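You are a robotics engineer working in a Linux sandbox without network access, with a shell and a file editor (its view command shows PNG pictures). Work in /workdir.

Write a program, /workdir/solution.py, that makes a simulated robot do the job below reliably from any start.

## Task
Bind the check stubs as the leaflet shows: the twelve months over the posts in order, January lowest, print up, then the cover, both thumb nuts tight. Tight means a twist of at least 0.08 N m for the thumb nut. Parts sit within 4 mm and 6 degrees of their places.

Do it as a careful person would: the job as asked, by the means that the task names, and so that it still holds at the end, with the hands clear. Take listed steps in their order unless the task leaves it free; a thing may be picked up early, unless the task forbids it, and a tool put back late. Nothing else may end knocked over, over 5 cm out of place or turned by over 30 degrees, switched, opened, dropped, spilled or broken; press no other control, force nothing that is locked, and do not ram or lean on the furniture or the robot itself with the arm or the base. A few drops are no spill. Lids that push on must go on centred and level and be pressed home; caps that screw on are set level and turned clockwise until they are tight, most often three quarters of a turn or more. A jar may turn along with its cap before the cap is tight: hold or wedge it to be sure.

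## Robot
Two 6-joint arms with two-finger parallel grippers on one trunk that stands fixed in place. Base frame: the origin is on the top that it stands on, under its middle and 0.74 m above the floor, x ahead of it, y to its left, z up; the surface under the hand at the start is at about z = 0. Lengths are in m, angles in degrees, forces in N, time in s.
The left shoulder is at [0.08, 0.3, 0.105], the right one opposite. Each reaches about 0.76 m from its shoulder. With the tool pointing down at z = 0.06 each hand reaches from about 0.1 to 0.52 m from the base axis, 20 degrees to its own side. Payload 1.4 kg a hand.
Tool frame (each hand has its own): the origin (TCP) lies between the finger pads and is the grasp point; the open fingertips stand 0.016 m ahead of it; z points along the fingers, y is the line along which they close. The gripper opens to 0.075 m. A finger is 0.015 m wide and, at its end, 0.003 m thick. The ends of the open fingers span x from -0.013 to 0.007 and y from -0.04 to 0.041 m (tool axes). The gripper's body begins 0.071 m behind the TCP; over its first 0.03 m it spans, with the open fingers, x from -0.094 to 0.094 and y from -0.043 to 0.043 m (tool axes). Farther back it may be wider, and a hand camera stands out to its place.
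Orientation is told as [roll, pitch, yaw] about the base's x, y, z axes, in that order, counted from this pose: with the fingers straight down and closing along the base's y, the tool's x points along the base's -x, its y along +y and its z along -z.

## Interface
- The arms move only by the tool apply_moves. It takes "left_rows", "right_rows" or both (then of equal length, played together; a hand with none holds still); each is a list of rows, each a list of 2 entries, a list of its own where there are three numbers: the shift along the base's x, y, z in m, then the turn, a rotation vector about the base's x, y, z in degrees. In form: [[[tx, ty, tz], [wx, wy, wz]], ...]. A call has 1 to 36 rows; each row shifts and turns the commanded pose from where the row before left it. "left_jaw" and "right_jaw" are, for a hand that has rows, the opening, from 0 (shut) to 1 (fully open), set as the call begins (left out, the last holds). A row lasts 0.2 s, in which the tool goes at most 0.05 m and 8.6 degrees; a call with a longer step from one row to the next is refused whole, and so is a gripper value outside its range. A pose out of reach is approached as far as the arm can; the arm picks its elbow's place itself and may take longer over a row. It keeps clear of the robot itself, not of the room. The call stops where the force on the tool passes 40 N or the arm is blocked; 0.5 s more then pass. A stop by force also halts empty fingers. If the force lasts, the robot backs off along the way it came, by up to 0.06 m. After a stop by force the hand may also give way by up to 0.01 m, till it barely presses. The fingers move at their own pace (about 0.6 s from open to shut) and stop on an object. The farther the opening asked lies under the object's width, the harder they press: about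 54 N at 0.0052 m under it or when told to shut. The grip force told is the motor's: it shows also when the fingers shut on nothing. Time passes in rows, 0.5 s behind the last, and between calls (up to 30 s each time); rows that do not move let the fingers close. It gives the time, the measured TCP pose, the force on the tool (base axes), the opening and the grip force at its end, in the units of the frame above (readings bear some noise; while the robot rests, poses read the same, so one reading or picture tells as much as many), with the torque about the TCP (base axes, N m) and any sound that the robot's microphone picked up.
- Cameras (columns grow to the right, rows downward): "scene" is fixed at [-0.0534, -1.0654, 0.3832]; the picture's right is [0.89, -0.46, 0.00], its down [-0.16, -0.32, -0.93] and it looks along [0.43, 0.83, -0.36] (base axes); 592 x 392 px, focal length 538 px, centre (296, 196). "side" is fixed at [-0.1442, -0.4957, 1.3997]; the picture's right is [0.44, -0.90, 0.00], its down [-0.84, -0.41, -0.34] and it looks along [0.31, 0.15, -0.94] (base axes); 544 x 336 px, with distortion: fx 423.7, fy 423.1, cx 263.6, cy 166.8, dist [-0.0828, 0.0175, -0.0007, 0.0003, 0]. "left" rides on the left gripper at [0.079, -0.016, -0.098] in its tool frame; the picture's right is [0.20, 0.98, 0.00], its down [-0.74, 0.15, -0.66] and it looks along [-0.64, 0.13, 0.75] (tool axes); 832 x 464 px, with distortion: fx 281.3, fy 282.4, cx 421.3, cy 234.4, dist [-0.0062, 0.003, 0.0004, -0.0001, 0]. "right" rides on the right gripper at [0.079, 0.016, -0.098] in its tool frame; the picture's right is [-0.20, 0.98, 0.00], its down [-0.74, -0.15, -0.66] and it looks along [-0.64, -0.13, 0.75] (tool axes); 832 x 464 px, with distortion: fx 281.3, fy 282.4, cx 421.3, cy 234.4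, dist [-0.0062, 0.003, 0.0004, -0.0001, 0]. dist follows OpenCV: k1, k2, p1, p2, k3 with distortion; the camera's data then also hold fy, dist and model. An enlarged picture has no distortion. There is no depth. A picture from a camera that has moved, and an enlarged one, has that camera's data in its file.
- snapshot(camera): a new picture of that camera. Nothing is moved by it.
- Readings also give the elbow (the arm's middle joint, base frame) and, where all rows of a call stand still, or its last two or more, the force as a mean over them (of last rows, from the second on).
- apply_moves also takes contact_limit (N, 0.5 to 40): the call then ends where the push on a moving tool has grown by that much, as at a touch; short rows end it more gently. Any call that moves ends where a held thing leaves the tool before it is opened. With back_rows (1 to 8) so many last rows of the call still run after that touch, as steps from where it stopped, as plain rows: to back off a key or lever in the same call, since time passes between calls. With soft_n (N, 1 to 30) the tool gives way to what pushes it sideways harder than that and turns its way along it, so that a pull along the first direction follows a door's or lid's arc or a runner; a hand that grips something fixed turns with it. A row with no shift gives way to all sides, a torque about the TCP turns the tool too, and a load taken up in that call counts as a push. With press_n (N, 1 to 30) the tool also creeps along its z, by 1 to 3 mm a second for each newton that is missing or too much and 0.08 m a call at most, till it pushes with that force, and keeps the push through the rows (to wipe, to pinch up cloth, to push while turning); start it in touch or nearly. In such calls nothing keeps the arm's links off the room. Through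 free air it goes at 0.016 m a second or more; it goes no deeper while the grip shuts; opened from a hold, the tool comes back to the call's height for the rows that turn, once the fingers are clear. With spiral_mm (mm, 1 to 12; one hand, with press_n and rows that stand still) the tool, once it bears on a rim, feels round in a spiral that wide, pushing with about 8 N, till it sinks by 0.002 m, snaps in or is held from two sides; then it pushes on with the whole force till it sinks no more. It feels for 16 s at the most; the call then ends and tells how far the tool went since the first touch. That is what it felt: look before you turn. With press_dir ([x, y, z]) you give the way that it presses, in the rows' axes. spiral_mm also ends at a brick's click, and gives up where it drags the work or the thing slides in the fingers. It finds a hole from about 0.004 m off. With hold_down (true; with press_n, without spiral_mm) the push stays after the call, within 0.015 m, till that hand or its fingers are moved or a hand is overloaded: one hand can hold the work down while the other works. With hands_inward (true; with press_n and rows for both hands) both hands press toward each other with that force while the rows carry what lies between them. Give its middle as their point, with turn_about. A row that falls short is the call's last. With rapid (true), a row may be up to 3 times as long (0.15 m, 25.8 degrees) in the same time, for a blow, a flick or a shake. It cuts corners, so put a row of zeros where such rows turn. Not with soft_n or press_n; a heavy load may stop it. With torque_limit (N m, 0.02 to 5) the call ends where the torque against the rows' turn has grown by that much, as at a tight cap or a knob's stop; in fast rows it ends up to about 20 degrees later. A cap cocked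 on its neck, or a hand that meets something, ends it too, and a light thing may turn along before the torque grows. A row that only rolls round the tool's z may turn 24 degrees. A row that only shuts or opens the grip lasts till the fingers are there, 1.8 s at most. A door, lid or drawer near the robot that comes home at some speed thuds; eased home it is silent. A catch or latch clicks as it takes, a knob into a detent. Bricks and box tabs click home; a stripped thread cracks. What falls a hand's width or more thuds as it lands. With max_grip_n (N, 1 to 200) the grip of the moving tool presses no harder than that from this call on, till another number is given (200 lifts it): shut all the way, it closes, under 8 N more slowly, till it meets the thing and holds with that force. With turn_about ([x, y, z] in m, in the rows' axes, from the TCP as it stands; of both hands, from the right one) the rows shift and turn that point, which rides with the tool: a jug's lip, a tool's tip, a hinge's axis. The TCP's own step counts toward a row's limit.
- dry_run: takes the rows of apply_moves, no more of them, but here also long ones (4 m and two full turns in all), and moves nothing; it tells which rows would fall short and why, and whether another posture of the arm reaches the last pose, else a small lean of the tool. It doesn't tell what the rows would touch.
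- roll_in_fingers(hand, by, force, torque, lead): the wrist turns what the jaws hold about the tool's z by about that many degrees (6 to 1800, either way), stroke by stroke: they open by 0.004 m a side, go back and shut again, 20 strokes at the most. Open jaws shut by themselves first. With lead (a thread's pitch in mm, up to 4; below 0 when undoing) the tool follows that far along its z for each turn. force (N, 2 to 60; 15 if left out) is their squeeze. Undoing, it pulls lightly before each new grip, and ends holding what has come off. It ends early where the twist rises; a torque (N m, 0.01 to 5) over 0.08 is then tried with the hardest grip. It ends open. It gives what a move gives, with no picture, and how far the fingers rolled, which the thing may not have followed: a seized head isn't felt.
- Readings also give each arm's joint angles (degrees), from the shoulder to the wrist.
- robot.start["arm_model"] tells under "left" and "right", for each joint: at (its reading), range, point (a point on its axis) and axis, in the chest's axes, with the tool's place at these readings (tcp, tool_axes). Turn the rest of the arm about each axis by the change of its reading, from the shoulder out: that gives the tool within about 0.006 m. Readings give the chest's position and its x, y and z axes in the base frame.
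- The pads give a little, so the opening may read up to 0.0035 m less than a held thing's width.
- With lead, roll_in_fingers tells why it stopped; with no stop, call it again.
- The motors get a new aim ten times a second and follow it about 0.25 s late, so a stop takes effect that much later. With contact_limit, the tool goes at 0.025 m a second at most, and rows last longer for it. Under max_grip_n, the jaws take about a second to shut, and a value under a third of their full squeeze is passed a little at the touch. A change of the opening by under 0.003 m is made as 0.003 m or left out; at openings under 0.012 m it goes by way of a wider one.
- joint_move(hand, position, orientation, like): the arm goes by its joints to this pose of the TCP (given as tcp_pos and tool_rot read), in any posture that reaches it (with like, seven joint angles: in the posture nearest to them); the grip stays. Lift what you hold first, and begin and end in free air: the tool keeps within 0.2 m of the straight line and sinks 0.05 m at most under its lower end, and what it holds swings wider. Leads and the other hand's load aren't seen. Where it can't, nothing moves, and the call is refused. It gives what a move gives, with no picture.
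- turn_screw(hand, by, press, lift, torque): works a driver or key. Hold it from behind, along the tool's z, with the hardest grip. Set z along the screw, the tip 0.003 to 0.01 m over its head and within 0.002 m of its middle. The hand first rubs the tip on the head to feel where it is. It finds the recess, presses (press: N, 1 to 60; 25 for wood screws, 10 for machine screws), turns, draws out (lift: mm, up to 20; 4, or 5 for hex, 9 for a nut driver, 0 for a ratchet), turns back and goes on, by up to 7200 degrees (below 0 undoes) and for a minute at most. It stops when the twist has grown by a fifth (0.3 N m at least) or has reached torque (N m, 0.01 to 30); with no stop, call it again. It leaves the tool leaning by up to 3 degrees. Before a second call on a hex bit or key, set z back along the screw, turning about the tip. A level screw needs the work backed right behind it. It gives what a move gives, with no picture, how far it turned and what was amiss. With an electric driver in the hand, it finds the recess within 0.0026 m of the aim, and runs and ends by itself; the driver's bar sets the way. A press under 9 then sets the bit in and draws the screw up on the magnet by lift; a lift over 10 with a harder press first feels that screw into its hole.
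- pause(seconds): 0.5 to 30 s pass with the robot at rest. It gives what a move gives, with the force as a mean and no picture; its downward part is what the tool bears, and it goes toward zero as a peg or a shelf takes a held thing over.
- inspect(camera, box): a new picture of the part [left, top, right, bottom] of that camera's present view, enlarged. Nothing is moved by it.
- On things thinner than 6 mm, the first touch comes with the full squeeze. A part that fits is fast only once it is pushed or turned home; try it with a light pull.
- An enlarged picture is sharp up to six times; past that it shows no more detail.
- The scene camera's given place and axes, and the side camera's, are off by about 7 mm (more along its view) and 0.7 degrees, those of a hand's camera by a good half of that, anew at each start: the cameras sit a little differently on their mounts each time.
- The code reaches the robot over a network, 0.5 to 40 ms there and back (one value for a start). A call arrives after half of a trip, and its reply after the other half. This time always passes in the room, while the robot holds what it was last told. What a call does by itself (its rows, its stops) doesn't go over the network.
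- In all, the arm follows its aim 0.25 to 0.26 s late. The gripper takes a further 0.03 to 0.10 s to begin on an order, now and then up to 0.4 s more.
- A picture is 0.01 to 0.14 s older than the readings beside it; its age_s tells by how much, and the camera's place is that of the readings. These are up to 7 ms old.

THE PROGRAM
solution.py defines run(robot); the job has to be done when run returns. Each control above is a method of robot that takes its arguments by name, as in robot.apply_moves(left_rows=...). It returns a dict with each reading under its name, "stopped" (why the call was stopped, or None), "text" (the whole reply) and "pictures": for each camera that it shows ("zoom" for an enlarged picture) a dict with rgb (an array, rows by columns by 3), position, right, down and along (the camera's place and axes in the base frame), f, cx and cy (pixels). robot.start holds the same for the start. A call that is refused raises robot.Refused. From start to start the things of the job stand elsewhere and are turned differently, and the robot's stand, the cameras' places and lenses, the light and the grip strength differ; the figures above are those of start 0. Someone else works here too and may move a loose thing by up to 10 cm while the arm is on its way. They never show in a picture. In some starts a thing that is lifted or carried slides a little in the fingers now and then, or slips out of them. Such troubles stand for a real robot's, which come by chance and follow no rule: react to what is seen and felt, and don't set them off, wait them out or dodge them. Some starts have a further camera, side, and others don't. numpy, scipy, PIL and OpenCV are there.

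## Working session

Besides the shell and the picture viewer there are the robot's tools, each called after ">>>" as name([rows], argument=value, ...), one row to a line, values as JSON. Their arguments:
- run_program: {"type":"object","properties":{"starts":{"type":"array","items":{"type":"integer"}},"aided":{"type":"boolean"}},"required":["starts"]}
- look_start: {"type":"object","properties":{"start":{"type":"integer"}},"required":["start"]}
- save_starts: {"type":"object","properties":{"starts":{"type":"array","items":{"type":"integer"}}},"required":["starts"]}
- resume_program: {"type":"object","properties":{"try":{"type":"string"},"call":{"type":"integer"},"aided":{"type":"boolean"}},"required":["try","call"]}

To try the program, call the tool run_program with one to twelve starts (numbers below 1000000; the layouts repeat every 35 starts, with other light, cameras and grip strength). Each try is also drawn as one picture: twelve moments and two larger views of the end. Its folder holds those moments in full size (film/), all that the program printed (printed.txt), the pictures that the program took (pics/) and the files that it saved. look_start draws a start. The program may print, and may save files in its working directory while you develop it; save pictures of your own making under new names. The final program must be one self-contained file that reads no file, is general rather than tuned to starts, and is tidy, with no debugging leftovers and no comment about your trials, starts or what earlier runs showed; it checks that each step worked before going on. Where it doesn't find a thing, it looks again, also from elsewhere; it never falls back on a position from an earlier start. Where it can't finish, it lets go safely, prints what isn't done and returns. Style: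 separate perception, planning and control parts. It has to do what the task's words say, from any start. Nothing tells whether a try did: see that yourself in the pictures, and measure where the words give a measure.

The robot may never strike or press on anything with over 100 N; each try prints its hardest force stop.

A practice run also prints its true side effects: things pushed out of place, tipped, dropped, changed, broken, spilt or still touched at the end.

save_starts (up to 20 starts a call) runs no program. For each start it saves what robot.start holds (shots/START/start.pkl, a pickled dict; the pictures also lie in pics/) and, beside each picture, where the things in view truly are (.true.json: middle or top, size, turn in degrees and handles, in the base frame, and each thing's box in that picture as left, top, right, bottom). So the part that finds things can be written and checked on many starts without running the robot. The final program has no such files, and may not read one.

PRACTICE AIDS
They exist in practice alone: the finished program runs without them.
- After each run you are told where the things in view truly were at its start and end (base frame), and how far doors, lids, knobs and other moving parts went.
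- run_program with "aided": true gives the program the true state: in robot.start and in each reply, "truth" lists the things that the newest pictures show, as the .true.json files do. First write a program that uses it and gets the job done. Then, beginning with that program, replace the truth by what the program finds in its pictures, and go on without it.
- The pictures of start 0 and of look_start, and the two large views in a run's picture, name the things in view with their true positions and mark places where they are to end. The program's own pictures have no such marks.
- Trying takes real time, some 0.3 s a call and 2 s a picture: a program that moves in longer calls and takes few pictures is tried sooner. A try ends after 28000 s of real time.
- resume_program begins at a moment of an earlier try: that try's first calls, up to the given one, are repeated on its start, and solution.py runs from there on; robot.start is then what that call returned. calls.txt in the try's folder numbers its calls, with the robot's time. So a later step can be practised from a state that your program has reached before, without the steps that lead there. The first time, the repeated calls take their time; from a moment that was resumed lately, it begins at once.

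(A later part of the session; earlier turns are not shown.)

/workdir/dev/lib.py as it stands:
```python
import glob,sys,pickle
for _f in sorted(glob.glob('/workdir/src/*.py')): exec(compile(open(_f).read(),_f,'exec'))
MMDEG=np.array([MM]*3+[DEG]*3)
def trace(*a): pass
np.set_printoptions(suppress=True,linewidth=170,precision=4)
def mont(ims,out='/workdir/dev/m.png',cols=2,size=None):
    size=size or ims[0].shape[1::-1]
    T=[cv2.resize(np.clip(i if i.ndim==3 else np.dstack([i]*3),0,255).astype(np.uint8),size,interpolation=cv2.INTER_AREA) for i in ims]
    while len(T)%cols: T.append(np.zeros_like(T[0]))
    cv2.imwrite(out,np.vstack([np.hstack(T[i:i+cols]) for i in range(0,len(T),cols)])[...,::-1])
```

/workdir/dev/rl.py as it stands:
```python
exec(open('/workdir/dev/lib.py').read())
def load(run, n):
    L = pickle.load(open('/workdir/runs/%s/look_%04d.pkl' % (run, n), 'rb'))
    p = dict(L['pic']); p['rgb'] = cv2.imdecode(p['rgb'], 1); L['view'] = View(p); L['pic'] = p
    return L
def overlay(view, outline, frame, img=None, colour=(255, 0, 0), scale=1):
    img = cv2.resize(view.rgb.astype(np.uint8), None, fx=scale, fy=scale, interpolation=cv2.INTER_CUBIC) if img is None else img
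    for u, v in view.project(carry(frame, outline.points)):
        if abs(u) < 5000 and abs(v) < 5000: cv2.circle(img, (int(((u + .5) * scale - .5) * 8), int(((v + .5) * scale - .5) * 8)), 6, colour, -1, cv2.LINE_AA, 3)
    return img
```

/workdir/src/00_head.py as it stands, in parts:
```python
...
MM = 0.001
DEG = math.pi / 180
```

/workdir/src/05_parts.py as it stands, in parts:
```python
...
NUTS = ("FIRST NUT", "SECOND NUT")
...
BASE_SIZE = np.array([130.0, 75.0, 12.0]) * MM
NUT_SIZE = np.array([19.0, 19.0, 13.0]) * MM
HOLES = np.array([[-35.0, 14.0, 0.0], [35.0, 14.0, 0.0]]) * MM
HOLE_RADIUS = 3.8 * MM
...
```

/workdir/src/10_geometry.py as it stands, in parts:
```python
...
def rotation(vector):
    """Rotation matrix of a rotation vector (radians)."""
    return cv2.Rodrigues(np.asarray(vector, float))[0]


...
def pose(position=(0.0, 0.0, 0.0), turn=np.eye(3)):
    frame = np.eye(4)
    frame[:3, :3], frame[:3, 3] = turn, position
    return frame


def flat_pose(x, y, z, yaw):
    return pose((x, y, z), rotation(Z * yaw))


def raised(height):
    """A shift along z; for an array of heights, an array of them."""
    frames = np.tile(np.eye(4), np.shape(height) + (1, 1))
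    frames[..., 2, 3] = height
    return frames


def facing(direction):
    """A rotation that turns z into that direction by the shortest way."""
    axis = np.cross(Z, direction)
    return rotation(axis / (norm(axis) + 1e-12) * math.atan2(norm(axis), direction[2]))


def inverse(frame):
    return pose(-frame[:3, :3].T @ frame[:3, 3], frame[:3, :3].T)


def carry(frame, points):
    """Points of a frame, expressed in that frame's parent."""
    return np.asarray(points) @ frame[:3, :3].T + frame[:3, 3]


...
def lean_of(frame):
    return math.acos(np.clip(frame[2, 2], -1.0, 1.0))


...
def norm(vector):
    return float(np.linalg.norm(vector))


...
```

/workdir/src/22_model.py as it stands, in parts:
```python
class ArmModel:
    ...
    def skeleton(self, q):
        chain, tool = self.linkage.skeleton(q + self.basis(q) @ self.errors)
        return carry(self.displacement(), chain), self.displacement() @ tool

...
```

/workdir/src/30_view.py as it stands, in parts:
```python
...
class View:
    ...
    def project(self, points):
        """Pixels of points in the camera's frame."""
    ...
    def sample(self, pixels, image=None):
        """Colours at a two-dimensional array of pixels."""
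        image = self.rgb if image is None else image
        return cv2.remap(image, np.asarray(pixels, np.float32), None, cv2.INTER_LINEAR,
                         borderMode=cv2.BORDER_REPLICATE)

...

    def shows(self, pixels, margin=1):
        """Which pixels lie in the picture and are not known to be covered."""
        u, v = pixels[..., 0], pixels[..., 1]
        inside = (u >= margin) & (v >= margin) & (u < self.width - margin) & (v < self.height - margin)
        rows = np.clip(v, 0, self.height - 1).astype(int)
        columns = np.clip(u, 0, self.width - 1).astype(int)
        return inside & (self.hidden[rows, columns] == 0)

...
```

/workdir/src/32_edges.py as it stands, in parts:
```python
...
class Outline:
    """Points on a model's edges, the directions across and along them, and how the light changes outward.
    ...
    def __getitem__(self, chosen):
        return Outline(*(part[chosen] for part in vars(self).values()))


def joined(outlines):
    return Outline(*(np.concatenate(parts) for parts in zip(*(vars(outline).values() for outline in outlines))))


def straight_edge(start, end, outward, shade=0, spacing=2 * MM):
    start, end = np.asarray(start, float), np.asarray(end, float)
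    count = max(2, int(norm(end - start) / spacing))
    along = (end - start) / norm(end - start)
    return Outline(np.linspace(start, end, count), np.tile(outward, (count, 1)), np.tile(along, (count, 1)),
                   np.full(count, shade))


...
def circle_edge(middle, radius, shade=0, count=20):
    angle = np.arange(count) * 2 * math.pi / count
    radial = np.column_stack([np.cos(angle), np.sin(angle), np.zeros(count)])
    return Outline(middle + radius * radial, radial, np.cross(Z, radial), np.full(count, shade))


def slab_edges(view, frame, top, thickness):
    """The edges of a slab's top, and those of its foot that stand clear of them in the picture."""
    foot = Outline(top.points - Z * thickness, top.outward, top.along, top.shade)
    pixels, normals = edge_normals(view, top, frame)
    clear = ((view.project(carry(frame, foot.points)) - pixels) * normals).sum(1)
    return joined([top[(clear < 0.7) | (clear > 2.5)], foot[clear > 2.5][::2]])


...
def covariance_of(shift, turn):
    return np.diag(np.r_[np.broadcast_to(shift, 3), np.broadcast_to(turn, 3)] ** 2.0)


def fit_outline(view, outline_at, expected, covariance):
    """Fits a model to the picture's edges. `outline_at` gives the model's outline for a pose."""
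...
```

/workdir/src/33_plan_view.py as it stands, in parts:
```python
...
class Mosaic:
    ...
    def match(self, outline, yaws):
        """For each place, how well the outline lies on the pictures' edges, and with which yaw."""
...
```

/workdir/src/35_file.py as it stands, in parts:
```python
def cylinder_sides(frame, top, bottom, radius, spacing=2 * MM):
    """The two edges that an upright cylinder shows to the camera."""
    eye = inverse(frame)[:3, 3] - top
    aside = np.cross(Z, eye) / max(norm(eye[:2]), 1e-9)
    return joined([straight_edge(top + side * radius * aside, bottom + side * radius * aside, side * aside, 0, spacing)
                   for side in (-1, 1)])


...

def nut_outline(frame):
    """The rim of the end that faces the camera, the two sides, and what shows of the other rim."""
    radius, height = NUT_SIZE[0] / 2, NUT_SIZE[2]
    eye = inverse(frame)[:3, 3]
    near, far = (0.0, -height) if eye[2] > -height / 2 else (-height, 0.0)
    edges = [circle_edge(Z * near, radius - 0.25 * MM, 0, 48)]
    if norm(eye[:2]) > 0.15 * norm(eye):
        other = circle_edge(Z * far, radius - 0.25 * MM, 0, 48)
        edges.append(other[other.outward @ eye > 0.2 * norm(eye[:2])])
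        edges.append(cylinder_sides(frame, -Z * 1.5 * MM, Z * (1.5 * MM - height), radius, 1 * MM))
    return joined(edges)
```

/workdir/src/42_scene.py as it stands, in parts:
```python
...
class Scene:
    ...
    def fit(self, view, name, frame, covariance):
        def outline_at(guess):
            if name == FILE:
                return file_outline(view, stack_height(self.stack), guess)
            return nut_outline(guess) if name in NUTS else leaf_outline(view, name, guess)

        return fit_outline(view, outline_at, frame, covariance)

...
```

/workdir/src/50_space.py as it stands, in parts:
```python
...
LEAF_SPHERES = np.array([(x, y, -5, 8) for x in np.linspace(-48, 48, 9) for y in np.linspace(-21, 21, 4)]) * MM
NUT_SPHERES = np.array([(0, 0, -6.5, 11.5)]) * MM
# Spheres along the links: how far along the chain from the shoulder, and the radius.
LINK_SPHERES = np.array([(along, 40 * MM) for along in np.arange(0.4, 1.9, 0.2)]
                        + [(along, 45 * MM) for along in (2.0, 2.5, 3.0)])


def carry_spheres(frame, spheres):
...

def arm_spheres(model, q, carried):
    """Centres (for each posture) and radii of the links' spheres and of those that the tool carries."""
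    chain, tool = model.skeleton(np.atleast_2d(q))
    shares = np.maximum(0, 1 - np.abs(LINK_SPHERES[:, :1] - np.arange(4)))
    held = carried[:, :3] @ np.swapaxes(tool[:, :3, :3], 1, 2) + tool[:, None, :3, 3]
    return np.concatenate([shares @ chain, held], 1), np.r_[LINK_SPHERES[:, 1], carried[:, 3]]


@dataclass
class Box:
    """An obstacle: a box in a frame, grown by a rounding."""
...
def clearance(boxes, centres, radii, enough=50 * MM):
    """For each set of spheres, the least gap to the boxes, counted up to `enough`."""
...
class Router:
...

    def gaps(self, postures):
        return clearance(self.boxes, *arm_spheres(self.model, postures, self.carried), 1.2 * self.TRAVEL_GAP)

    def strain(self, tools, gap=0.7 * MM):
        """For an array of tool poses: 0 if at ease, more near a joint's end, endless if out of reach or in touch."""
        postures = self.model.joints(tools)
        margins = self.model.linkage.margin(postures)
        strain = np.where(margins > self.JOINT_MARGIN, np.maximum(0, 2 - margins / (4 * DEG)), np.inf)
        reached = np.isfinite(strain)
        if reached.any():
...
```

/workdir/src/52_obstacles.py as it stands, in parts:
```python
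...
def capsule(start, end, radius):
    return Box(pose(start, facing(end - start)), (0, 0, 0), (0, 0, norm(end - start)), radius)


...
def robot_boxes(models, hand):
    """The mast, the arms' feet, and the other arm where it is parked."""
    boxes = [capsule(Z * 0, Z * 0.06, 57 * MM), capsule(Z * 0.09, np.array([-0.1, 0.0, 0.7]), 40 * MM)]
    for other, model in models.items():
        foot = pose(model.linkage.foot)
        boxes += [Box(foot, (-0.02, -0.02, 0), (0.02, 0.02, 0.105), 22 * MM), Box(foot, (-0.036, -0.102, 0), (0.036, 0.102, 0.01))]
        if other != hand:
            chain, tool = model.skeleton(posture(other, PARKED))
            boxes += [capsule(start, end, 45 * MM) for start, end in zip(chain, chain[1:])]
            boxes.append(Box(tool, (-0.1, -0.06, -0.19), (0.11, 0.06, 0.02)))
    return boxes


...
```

View /workdir/runs/011_start3/film/08_344s.png

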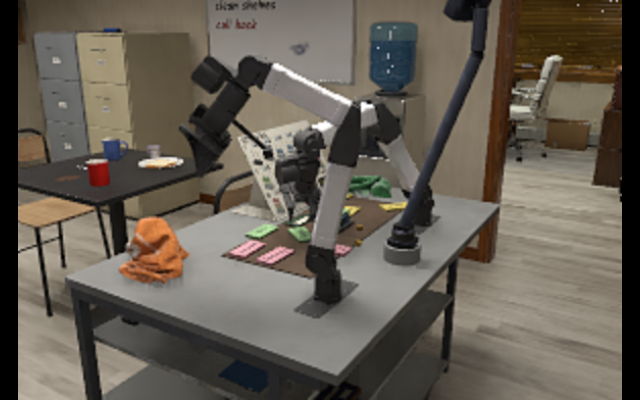

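```bash
cd /workdir; grep -n "inspect" runs/011_start3/trace.txt; tail -12 runs/011_start3/trace.txt | cut -c1-200; grep CHECKPOINT runs/011_start3/trace.txt | tail -2; cat > dev/t33.py <<'EOF'
exec(open('/workdir/dev/rl.py').read())
import re
ns=[int(re.match(r'#(\d+)',l).group(1)) for l in open('/workdir/runs/011_start3/trace.txt') if ' inspect' in l]
ims=[]
for n in ns:
    L=load('011_start3',n); ims.append(L['view'].rgb); print(n,L['view'].rgb.shape,L['view'].focal,L['camera'][:3,3],[t for t in L['truth'] if 'nut' in t['name']])
mont(ims)
EOF
python3 dev/t33.py
```

```text
28:#26 inspect right [149, 101, 329, 201]
33:#29 inspect right [218, 56, 366, 139]
38:#32 inspect right [147, 136, 312, 228]
43:#35 inspect right [274, 104, 416, 184]
#489 r apply 3 {'contact_limit': 14.0} t 666 [266.6 -95.6 164.5] F [1.3, 0.1, -0.3] T [-0.03, 0.02, 0.01] w 53.0 16.8  
#490 snapshot right
held 0.906 221 [-0.01 -0.02 -0.01  0.01  0.02  0.02]
holes [[ 0.15 -0.15 -9.19] [ 0.15 -0.13 -9.1 ]]
#491 r apply 2 {'contact_limit': 14.0} t 667 [267.  -95.3 159.2] F [0.6, -0.1, 0.2] T [0.0, 0.03, -0.01] w 53.0 16.6  
released at [-0.22  0.43  2.57]
#492 r apply 1 {'right_jaw': 0.8933333333333334, 'max_grip_n': 200} t 668 [267.3 -95.1 159. ] F [1.2, 1.1, 0.2] T [0.02, 0.03, 0.03] w 67.1 0.1  
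#493 r apply 2  t 669 [266.6 -95.  164.9] F [0.0, 0.4, -0.4] T [0.05, 0.0, -0.01] w 67.1 0  
#494 snapshot right
#495 r apply 3  t 670 [266.3 -95.7 181.3] F [-0.5, -1.0, -0.9] T [0.01, -0.01, 0.0] w 67.1 0.1  
on posts 0 0.901 256 [-0.81  0.28  0.5  -0.01  0.01 -0.08] COVER
#496 r apply 18  t 675 [ 307.2 -414.5  300.7] F [0.7, 0.6, 1.3] T [-0.01, 0.03, 0.03] w 67.1 0  
CHECKPOINT call 442 stack 11 real 750 s
CHECKPOINT call 468 stack 12 real 799 s
26 (461, 832, 3) [1294.2 1294.2] [ 0.0883 -0.137   0.1513] [{'name': 'thumb nut', 'centre': [0.197, -0.128, 0.013], 'size': [0.019, 0.019, 0.013], 'yaw': -76.0, 'tilt': 0, 'foot_top_z': [0.006, 0.019]}, {'name': 'thumb nut', 'centre': [0.145, -0.019, 0.01], 'size': [0.019, 0.019, 0.013], 'yaw': -29.0, 'tilt': 27, 'foot_top_z': [-0.002, 0.021]}]
29 (461, 832, 3) [1556.6 1556.6] [ 0.2565 -0.1507  0.2101] [{'name': 'thumb nut', 'centre': [0.197, -0.128, 0.013], 'size': [0.019, 0.019, 0.013], 'yaw': -76.0, 'tilt': 0, 'foot_top_z': [0.006, 0.019]}, {'name': 'thumb nut', 'centre': [0.145, -0.019, 0.01], 'size': [0.019, 0.019, 0.013], 'yaw': -29.0, 'tilt': 27, 'foot_top_z': [-0.002, 0.021]}]
32 (461, 832, 3) [1407.4 1407.4] [ 0.0585 -0.0557  0.1796] [{'name': 'thumb nut', 'centre': [0.197, -0.128, 0.013], 'size': [0.019, 0.019, 0.013], 'yaw': -76.0, 'tilt': 0, 'foot_top_z': [0.006, 0.019]}, {'name': 'thumb nut', 'centre': [0.145, -0.019, 0.01], 'size': [0.019, 0.019, 0.013], 'yaw': -29.0, 'tilt': 27, 'foot_top_z': [-0.002, 0.021]}]
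35 (461, 832, 3) [1620.2 1620.2] [ 0.1684 -0.137   0.1675] [{'name': 'thumb nut', 'centre': [0.197, -0.128, 0.013], 'size': [0.019, 0.019, 0.013], 'yaw': -76.0, 'tilt': 0, 'foot_top_z': [0.006, 0.019]}, {'name': 'thumb nut', 'centre': [0.145, -0.019, 0.01], 'size': [0.019, 0.019, 0.013], 'yaw': -29.0, 'tilt': 27, 'foot_top_z': [-0.002, 0.021]}]
```

View /workdir/dev/m.png

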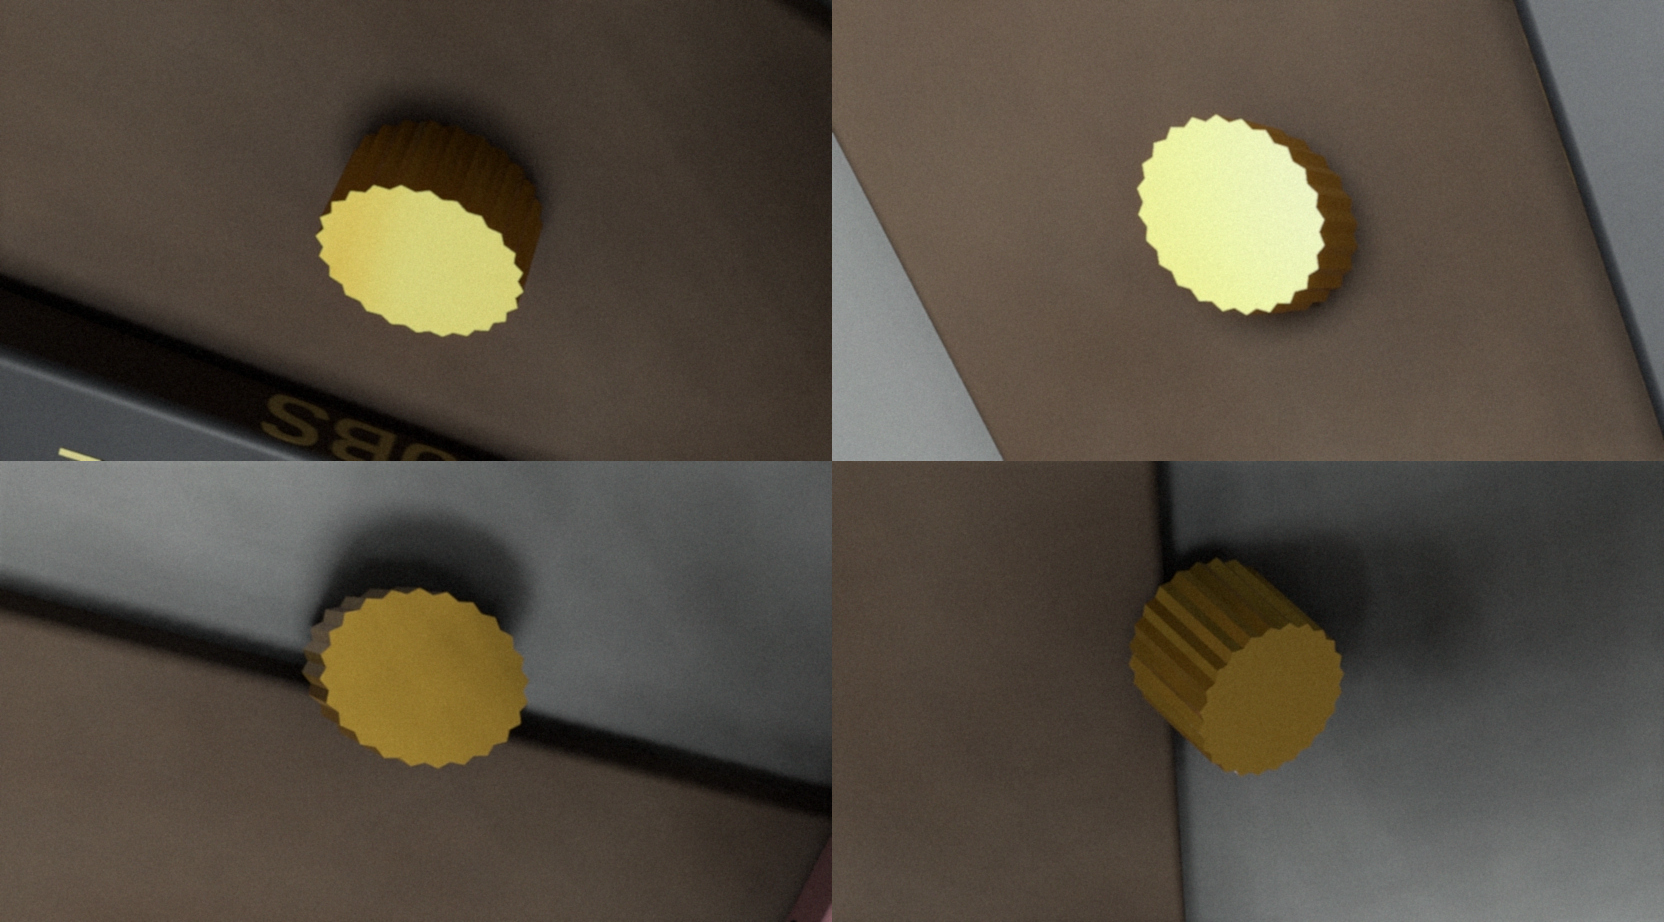

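```bash
cd /workdir; python3 - <<'EOF'
s=open('src/35_file.py').read()
s=s[:s.index('\n\ndef nut_outline')]
open('src/35_file.py','w').write(s)
s=open('src/30_view.py').read()
s=s.replace('''    def shows(self, pixels, margin=1):''','''    def shrunk(self, factor):
        """A copy with fewer pixels, by a whole factor."""
        view = copy.copy(self)
        view.height, view.width = self.height // factor, self.width // factor
        whole = np.s_[:view.height * factor, :view.width * factor]
        view.rgb = cv2.resize(self.rgb[whole], (view.width, view.height), interpolation=cv2.INTER_AREA)
        view.hidden = self.hidden[whole][factor // 2::factor, factor // 2::factor]
        view.focal, view.centre = self.focal / factor, self.centre / factor
        return view

    def shows(self, pixels, margin=1):''')
open('src/30_view.py','w').write(s)
s=open('src/05_parts.py').read()
s=s.replace('''HOLES = np''','''NUT_TEETH, TOOTH_DEPTH = 24, 0.7 * MM
HOLES = np''')
open('src/05_parts.py','w').write(s)
EOF
cat > src/35_nuts.py <<'EOF'
NUT_MIDDLE = raised(-NUT_SIZE[2] / 2)
NUT_TURNED_OVER = pose(-Z * NUT_SIZE[2], rotation(X * math.pi))
TOOTH_PITCH = 2 * math.pi / NUT_TEETH


def nut_ends(frame):
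    """The camera's place in a nut's frame, and the heights of the end nearer to it and of the farther one."""
    eye = inverse(frame)[:3, 3]
    return (eye, 0.0, -NUT_SIZE[2]) if eye[2] > -NUT_SIZE[2] / 2 else (eye, -NUT_SIZE[2], 0.0)


def barrel_outline(frame):
    """A nut as a plain cylinder: the near rim, the two sides, and what shows of the far rim."""
    eye, near, far = nut_ends(frame)
    radius = (NUT_SIZE[0] - TOOTH_DEPTH) / 2
    edges = [circle_edge(Z * near, radius, 0, 48)]
    if norm(eye[:2]) > 0.2 * norm(eye):
        other = circle_edge(Z * far, radius, 0, 48)
        edges.append(other[other.outward @ eye > 0.3 * norm(eye[:2])])
        edges.append(cylinder_sides(frame, -Z * 2 * MM, Z * (2 * MM - NUT_SIZE[2]), NUT_SIZE[0] / 2, 1.5 * MM))
    return joined(edges)


def knurl_outline(frame):
    """The same edges with the teeth of the knurl."""
    eye, near, far = nut_ends(frame)
    radial = circle_edge(np.zeros(3), 1.0, 0, 2 * NUT_TEETH).points
    corners = radial * (NUT_SIZE[0] / 2 - TOOTH_DEPTH * (np.arange(len(radial)) % 2))[:, None]
    runs = np.roll(corners, -1, axis=0) - corners
    along = runs / norm(runs[0])
    rim = joined([Outline(corners + share * runs, np.cross(along, Z), along, np.zeros(len(runs))) for share in (0.33, 0.67)])
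    edges = [rim.shifted(Z * near)]
    if norm(eye[:2]) > 0.2 * norm(eye):
        edges.append(rim[rim.points @ eye > 0.6 * NUT_SIZE[0] / 2 * norm(eye[:2])].shifted(Z * far))
        aside = np.cross(Z, eye) / norm(eye[:2])
        bearing = (corners @ aside) / (norm(eye[:2]) - corners @ eye / norm(eye[:2]))
        for side, tooth in ((-1, corners[bearing.argmin()]), (1, corners[bearing.argmax()])):
            edges.append(straight_edge(tooth - Z * 2 * MM, tooth + Z * (2 * MM - NUT_SIZE[2]), side * aside, 0, 1 * MM))
    return joined(edges)


def at_scale(view, frame, pixel):
    """The view shrunk until a pixel at that pose is about so large."""
    return view.shrunk(max(1, round(pixel * view.focal[0] / frame[2, 3])))


def fit_barrel(view, frame, covariance):
    return fit_outline(at_scale(view, frame, 0.5 * MM), barrel_outline, frame, covariance)


def fit_knurl(view, frame):
    """Refines a nut's pose on its teeth, whichever way they are turned."""
    view, spread = at_scale(view, frame, 0.2 * MM), covariance_of(np.array([0.4, 0.4, 0.4]) * MM, 2 * DEG)
    fits = [fit_outline(view, knurl_outline, frame @ flat_pose(0, 0, 0, share * TOOTH_PITCH), spread)
            for share in (-0.375, -0.125, 0.125, 0.375)]
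    return max(fits, key=lambda fit: fit.support)
EOF
python3 - <<'EOF'
s=open('/workdir/src/32_edges.py').read()
s=s.replace('''        return Outline(*(part[chosen] for part in vars(self).values()))
''','''        return Outline(*(part[chosen] for part in vars(self).values()))

    def shifted(self, shift):
        return Outline(self.points + shift, self.outward, self.along, self.shade)
''').replace("foot = Outline(top.points - Z * thickness, top.outward, top.along, top.shade)","foot = top.shifted(-Z * thickness)")
open('/workdir/src/32_edges.py','w').write(s)
EOF
cat > dev/t34.py <<'EOF'
exec(open('/workdir/dev/rl.py').read())
import time
AX=[Z]+[rotation(Z*a*DEG)@rotation(Y*t*DEG)@Z for t,st,e in ((25,45,360),(90,22.5,180)) for a in np.arange(0,e,st)]
ims=[]
for n,name in ((26,0),(29,0),(32,1),(35,1)):
    L=load('011_start3',n); v=L['view']; cam=L['camera']; p=L['things'][NUTS[name]][:3,3]-Z*6.5*MM
    t=time.time()
    fits=[fit_barrel(v,inverse(cam)@pose(p,facing(a))@inverse(NUT_MIDDLE),covariance_of(2.5*MM,np.array([8,8,0.1])*DEG)) for a in AX]
    t1=time.time()-t
    fits.sort(key=lambda f:-f.support)
    print(n,'%.2f s'%t1,[(round(f.support,2),f.count,round(lean_of(cam@f.frame)/DEG)) for f in fits[:8]])
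    for d in (0.55,0.7,0.85,1.0):
        TOOTH_DEPTH=d*MM
        k=[fit_knurl(v,f.frame) for f in fits[:3]]
        print('  ',d,[(round(f.support,2),f.count,round(lean_of(cam@f.frame)/DEG,1)) for f in k], (cam@k[0].frame@NUT_MIDDLE)[:3,3]/MM)
    TOOTH_DEPTH=.7*MM; k=max([fit_knurl(v,f.frame) for f in fits[:3]],key=lambda f:f.support)
    im=overlay(v,knurl_outline(k.frame),k.frame,scale=2); im=overlay(v,barrel_outline(fits[0].frame),fits[0].frame,im,(0,0,255),2); ims.append(im[150:750,500:1200])
mont(ims)
EOF
python3 dev/t34.py
```

```text
26 0.17 s [(0.86, 69, 0), (0.86, 69, 0), (0.86, 69, 0), (0.86, 69, 0), (0.86, 69, 0), (0.86, 69, 0), (0.86, 69, 0), (0.86, 69, 0)]
   0.55 [(0.98, 139, 0.0), (0.98, 139, 0.0), (0.98, 139, 0.0)] [ 194.8982 -129.6316   13.3251]
   0.7 [(0.98, 139, 0.2), (0.98, 139, 0.2), (0.98, 139, 0.2)] [ 194.3449 -129.6696   14.0357]
   0.85 [(0.99, 139, 0.5), (0.99, 139, 0.5), (0.99, 139, 0.5)] [ 193.9416 -129.6963   14.5563]
   1.0 [(0.89, 124, 0.7), (0.89, 124, 0.7), (0.89, 124, 0.7)] [ 193.6719 -129.7119   14.8944]
29 0.17 s [(0.92, 73, 1), (0.92, 73, 2), (0.91, 72, 1), (0.91, 72, 1), (0.9, 71, 1), (0.9, 71, 1), (0.89, 70, 1), (0.76, 60, 33)]
   0.55 [(0.93, 131, 0.3), (0.93, 131, 0.3), (0.93, 131, 0.3)] [ 195.3781 -129.4749   13.7904]
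   0.7 [(0.91, 129, 0.3), (0.91, 129, 0.3), (0.91, 129, 0.3)] [ 195.788  -129.6296   15.1042]
   0.85 [(0.91, 129, 0.3), (0.91, 129, 0.3), (0.91, 129, 0.3)] [ 196.1369 -129.7607   16.1993]
   1.0 [(0.86, 121, 0.3), (0.87, 122, 0.3), (0.87, 122, 0.3)] [ 196.3241 -129.8217   16.748 ]
32 0.17 s [(1.0, 48, 33), (0.98, 47, 27), (0.81, 64, 17), (0.8, 64, 27), (0.8, 63, 20), (0.78, 62, 28), (0.76, 60, 22), (0.75, 60, 22)]
   0.55 [(1.0, 96, 33.0), (1.0, 96, 26.2), (1.0, 96, 30.5)] [142.9893 -18.9104  11.1635]
   0.7 [(1.0, 96, 32.3), (1.0, 96, 26.3), (1.0, 96, 28.4)] [142.5521 -19.2254  12.0213]
   0.85 [(1.0, 96, 31.3), (1.0, 96, 26.5), (1.0, 96, 26.0)] [142.1341 -19.5544  12.8045]
   1.0 [(0.9, 86, 30.8), (0.96, 92, 27.7), (0.97, 93, 27.1)] [141.9413 -19.8251  13.2579]
35 0.17 s [(0.97, 78, 26), (0.97, 77, 26), (0.96, 77, 26), (0.79, 63, 21), (0.75, 60, 20), (0.7, 55, 20), (0.7, 55, 99), (0.68, 54, 99)]
   0.55 [(0.99, 140, 26.6), (0.99, 140, 26.5), (0.99, 140, 26.6)] [143.573  -21.2813  11.0192]
   0.7 [(0.99, 139, 26.5), (0.99, 139, 26.5), (0.99, 139, 26.5)] [143.6804 -21.7587  11.6648]
   0.85 [(0.99, 139, 26.4), (0.98, 138, 26.4), (0.99, 139, 26.4)] [143.7803 -22.1805  12.2409]
   1.0 [(0.92, 130, 26.2), (0.92, 130, 26.3), (0.92, 130, 26.2)] [143.8403 -22.397   12.5583]
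```

```bash
cd /workdir; cat > dev/t35.py <<'EOF'
exec(open('/workdir/dev/rl.py').read())
from scipy.optimize import least_squares
for n,name in ((26,0),(29,0),(32,1),(35,1)):
    L=load('011_start3',n); v=L['view']; cam=L['camera']; p=L['things'][NUTS[name]][:3,3]-Z*6.5*MM
    AX=[Z]+[rotation(Z*a*DEG)@rotation(Y*25*DEG)@Z for a in np.arange(0,360,45)]
    f=max([fit_barrel(v,inverse(cam)@pose(p,facing(a))@inverse(NUT_MIDDLE),covariance_of(2.5*MM,np.array([8,8,0.1])*DEG)) for a in AX],key=lambda f:f.support)
    k=fit_knurl(v,f.frame)
    ang=np.arange(24*16)*2*np.pi/24/16; r=np.arange(8.2,10.4,.02)*MM
    pts=np.stack([np.cos(ang)[:,None]*r,np.sin(ang)[:,None]*r,0*ang[:,None]*r],-1)
    c=v.sample(v.project(carry(k.frame,pts)))**2.2
    g=np.linalg.norm(ndimage.gaussian_filter1d(c,4,axis=1,order=1),axis=2)
    rr=r[g.argmax(1)].reshape(24,16)
    print(n,np.round(np.median(rr,0)/MM,2))
EOF
python3 dev/t35.py
```

```text
26 [9.44 9.38 9.3  9.22 9.14 9.08 9.   8.94 8.91 8.94 9.   9.08 9.14 9.22 9.3  9.38]
29 [9.44 9.4  9.3  9.22 9.15 9.08 9.   8.94 8.91 8.94 9.   9.08 9.14 9.22 9.3  9.38]
32 [9.42 9.36 9.28 9.2  9.12 9.05 8.98 8.92 8.92 8.92 8.98 9.05 9.12 9.2  9.28 9.36]
35 [9.42 9.4  9.3  9.18 9.12 9.06 8.99 8.94 8.92 8.97 9.   9.07 9.14 9.21 9.29 9.37]
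```

```bash
cd /workdir; python3 - <<'EOF'
def sub(f,a,b,cnt=1):
    s=open(f).read(); assert a in s,(f,a); open(f,'w').write(s.replace(a,b) if cnt==0 else s.replace(a,b,cnt))
sub('src/05_parts.py','[19.0, 19.0, 13.0]','[19.2, 19.2, 13.0]')
sub('src/05_parts.py','24, 0.7 * MM','24, 0.6 * MM')
sub('src/50_space.py','''    def gaps(self, postures):
        return clearance(self.boxes, *arm_spheres(self.model, postures, self.carried), 1.2 * self.TRAVEL_GAP)
''','''    def gaps(self, postures):
        """For each posture, the least gap to the obstacles, or between the hand and its own upper arm."""
        centres, radii = arm_spheres(self.model, postures, self.carried)
        upper, hand = np.s_[:UPPER_ARM_SPHERES], np.s_[len(LINK_SPHERES):]
        apart = np.linalg.norm(centres[:, upper, None] - centres[:, None, hand], axis=-1) - radii[upper, None] - radii[hand]
        return np.minimum(clearance(self.boxes, centres, radii, 1.2 * self.TRAVEL_GAP), apart.min((1, 2)))
''')
EOF
sed -n 1,14p src/50_space.py >/dev/null; python3 - <<'EOF'
f='/workdir/src/50_space.py'
s=open(f).read()
s=s.replace('''    def gaps(self, postures):
        """For each posture, the least gap to the obstacles, or between the hand and its own upper arm."""
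        centres, radii = arm_spheres(self.model, postures, self.carried)
        upper, hand = np.s_[:UPPER_ARM_SPHERES], np.s_[len(LINK_SPHERES):]
        apart = np.linalg.norm(centres[:, upper, None] - centres[:, None, hand], axis=-1) - radii[upper, None] - radii[hand]
        return np.minimum(clearance(self.boxes, centres, radii, 1.2 * self.TRAVEL_GAP), apart.min((1, 2)))
''','''    def gaps(self, postures):
        """For each posture, the least gap to the obstacles, or between the hand and its own upper arm."""
        chain, tool = self.model.skeleton(np.atleast_2d(postures))
        carried = self.carried[:, :3] @ np.swapaxes(tool[:, :3, :3], 1, 2) + tool[:, None, :3, 3]
        links = np.maximum(0, 1 - np.abs(LINK_SPHERES[:, :1] - np.arange(4))) @ chain
        centres, radii = np.concatenate([links, carried], 1), np.r_[LINK_SPHERES[:, 1], self.carried[:, 3]]
        own = segment_distance(carried, chain[:, :1], chain[:, 1:2]) - self.carried[:, 3] - UPPER_ARM_RADIUS
        return np.minimum(clearance(self.boxes, centres, radii, 1.2 * self.TRAVEL_GAP), own.min(1))
''')
a=s.index('def arm_spheres'); b=s.index('@dataclass\nclass Box')
s=s[:a]+'''def segment_distance(points, start, end):
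    run = end - start
    share = np.clip(((points - start) * run).sum(-1) / (run * run).sum(-1), 0, 1)
    return np.linalg.norm(points - start - share[..., None] * run, axis=-1)


'''+s[b:]
s=s.replace('''(2.0, 2.5, 3.0)])
''','''(2.0, 2.5, 3.0)])
UPPER_ARM_RADIUS = 44 * MM
''')
s=s.replace("NUT_SPHERES = np.array([(0, 0, -6.5, 11.5)]) * MM","NUT_SPHERES = np.array([(0, 0, -6.5, 10.5)]) * MM")
open(f,'w').write(s)
f='/workdir/src/52_obstacles.py'
s=open(f).read()
s=s.replace('''            boxes.append(Box(tool, (-0.1, -0.06, -0.19), (0.11, 0.06, 0.02)))''','''            boxes += [capsule(chain[0], chain[0] + Z * 0.02, 62 * MM), Box(tool, (-0.1, -0.06, -0.19), (0.11, 0.06, 0.02))]''')
open(f,'w').write(s)
EOF
git -C /workdir status >/dev/null 2>&1 || (cd /workdir && printf 'runs\nshots\npics\nstart0\n*.png\n*.pkl\n' > .gitignore && git init -q . && git add -A && git -c user.name=a -c user.email=a@a commit -qm wip); cat dev/mock.py dev/mockall.sh dev/layouts.py; grep -n "arm_spheres" -r src dev/*.py
```

```text
from t22 import *
NOM=truth(3)
def true_frame(t,h):
    # tilt direction unknown: level at the highest point's height for tilted things
    return flat_pose(*t['centre'][:2],t['centre'][2]+h/2,t['yaw']*DEG)
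def mock(s):
    st=pickle.load(open(f'/workdir/shots/{s}/start.pkl','rb')); T=truth(s); B=Belief({h:ArmModel(st,h) for h in HANDS}); S=Scene(B)
    for h,m in B.models.items(): B.trust_home(h,3*MM)
    d=np.median([np.subtract(T[k]['centre'],NOM[k]['centre'])[:2] for k in T if 'pad' in k and k in NOM and abs(T[k]['yaw']+90)<7 and abs(NOM[k]['yaw']+90)<7],0); d=np.round(d/.05)*.05
    S.mat=flat_pose(.299+d[0],-.097+d[1],MAT_TOP,0); S.leaflet=S.mat@pose((.164,-.235,-MAT_TOP)); S.cloths=[(S.mat@flat_pose(.02,-.46,-.006,0),np.array([.22,.18])),(S.mat@flat_pose(.24,.47,-.006,0),np.array([.24,.2]))]
    for n in LEAVES:
        if key(n) in T:
            f=true_frame(T[key(n)],size_of(n)[2]); f[2,3]=max(f[2,3],size_of(n)[2]+(MAT_TOP if S.ground_under(n,f)!=0 else 0)); B.place(n,f,np.zeros(6))
    B.place(FILE,flat_pose(*T['stub file']['centre'][:2],.018,T['stub file']['yaw']*DEG),np.zeros(6))
    for n,t in zip(NUTS,[t for k,t in T.items() if 'nut' in k]): B.place(n,true_frame(t,.013),np.zeros(6))
    return S,st
def describe(g):
    z=g.tool[:3,2]; s=1 if g.tool[1,1]>0 else -1; return '%s%+d a%d'%(g.hand[0],s,round(-math.atan2(z[0]*s,-z[2])/DEG))
def act(S,P,n,mv):
    g,spot=mv.grip,mv.spot; m=S.belief.models[g.hand]; a=m.joints(raised(APPROACH)@S.things[n]@g.tool); txt=''
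    if router_for(S,g.hand,g.opening).route(posture(g.hand,PARKED),a) is None: txt+=' NOROUTE1'
    c,lean,low=P.threading(g.hand,n,g.tool[None]); b=m.joints((P.over_posts(n,HOVER)@lean[0] if spot is None else raised(APPROACH)@spot)@g.tool)
    S.belief.forget(n); S.held=Held(n,inverse(g.tool@m.mount))
    if router_for(S,g.hand,.052).route(a,b) is None: txt+=' NOROUTE2'
    S.held=None; txt+=' '+describe(g)+' u%d'%(g.tool[0,3]/MM)
    if spot is None: return txt+' c%.1f f%d'%(mv.cost,(low[0]+POST_HEIGHT-stack_height(S.stack))/MM)
    S.belief.place(n,spot,np.zeros(6)); return txt+' >'
if __name__=='__main__':
  for s in map(int,sys.argv[1:]):
    S,st=mock(s); P=LeafPlanner(S); out=[]; t=time.time()
    for n in LEAVES:
        for o in S.loose_leaves():
            mv=o!=n and P.precaution(o)
            if mv: out.append('EARLY '+o[:3]+act(S,P,o,mv))
        txt=n[:3]
        if n not in S.things: S.stack.append(n); continue
        for k in range(3):
            mv=P.plan(n)
            if mv.grip is None: txt+=' NONE'; break
            txt+=act(S,P,n,mv)
            if mv.spot is None: break
        S.stack.append(n); out.append(txt)
    print(s,'%.0fs'%(time.time()-t),' | '.join(out),flush=True)
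cd /workdir/dev; (python3 mock.py $(seq 0 2 34) > a.txt &  python3 mock.py $(seq 1 2 33) > b.txt; wait); sort -n a.txt b.txt > all.txt; python3 - <<'F'
import re
for l in open('/workdir/dev/all.txt'):
    p=l.strip().split(' | '); print(' '.join(p[0].split()[:2]),'re',l.count('>'),'maxc',max(map(float,re.findall(r' c([\d.]+|inf)',l))),'fall',max(map(int,re.findall(r' f(\d+)',l))),[x for x in p if 'NO' in x.replace('NOV','') or x.count('>')>1 or 'EARLY' in x])
F
import json,glob,pickle,os
import numpy as np
def truth(s):
    d={}
    for f in glob.glob(f'/workdir/shots/{s}/pics/*.true.json'):
        for t in json.load(open(f))['things']:
            k=t['name']
            if k=='thumb nut': k='nut %.3f'%t['centre'][0]+'%.3f'%t['centre'][1]
            d[k]=t
    return d
if __name__=='__main__':
  for s in range(35):
    d=truth(s)
    st=pickle.load(open(f'shots/{s}/start.pkl','rb'))
    f=d.get('stub file')
    c=d.get('stub file cover')
    print(s,len(d),list(st['pictures']),f and (f['centre'],f['size'],f['yaw'],f['foot_top_z']),c and (c['centre'],c['yaw'],c['size']),[d[k]['size'] for k in d if 'january' in k], st['pictures']['right']['f'], st['pictures']['right']['rgb'].shape, st['pictures']['scene']['position'])
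dev/t21.py:4:    q=np.radians(q); C=m.forward(q)@m.mount; c,r=arm_spheres(m,q,H); g=C[:3,3]-C[:3,2]*C[2,3]/C[2,2]
dev/t28.py:9:            c,r=arm_spheres(m,q[ok],R.carried); g=np.array([(b.distance(c)-r) for b in R.boxes]); k=g.min((0,2)).argmax(); b,sp=np.unravel_index(g[:,k].argmin(),g[:,k].shape)bash: git: command not found
```

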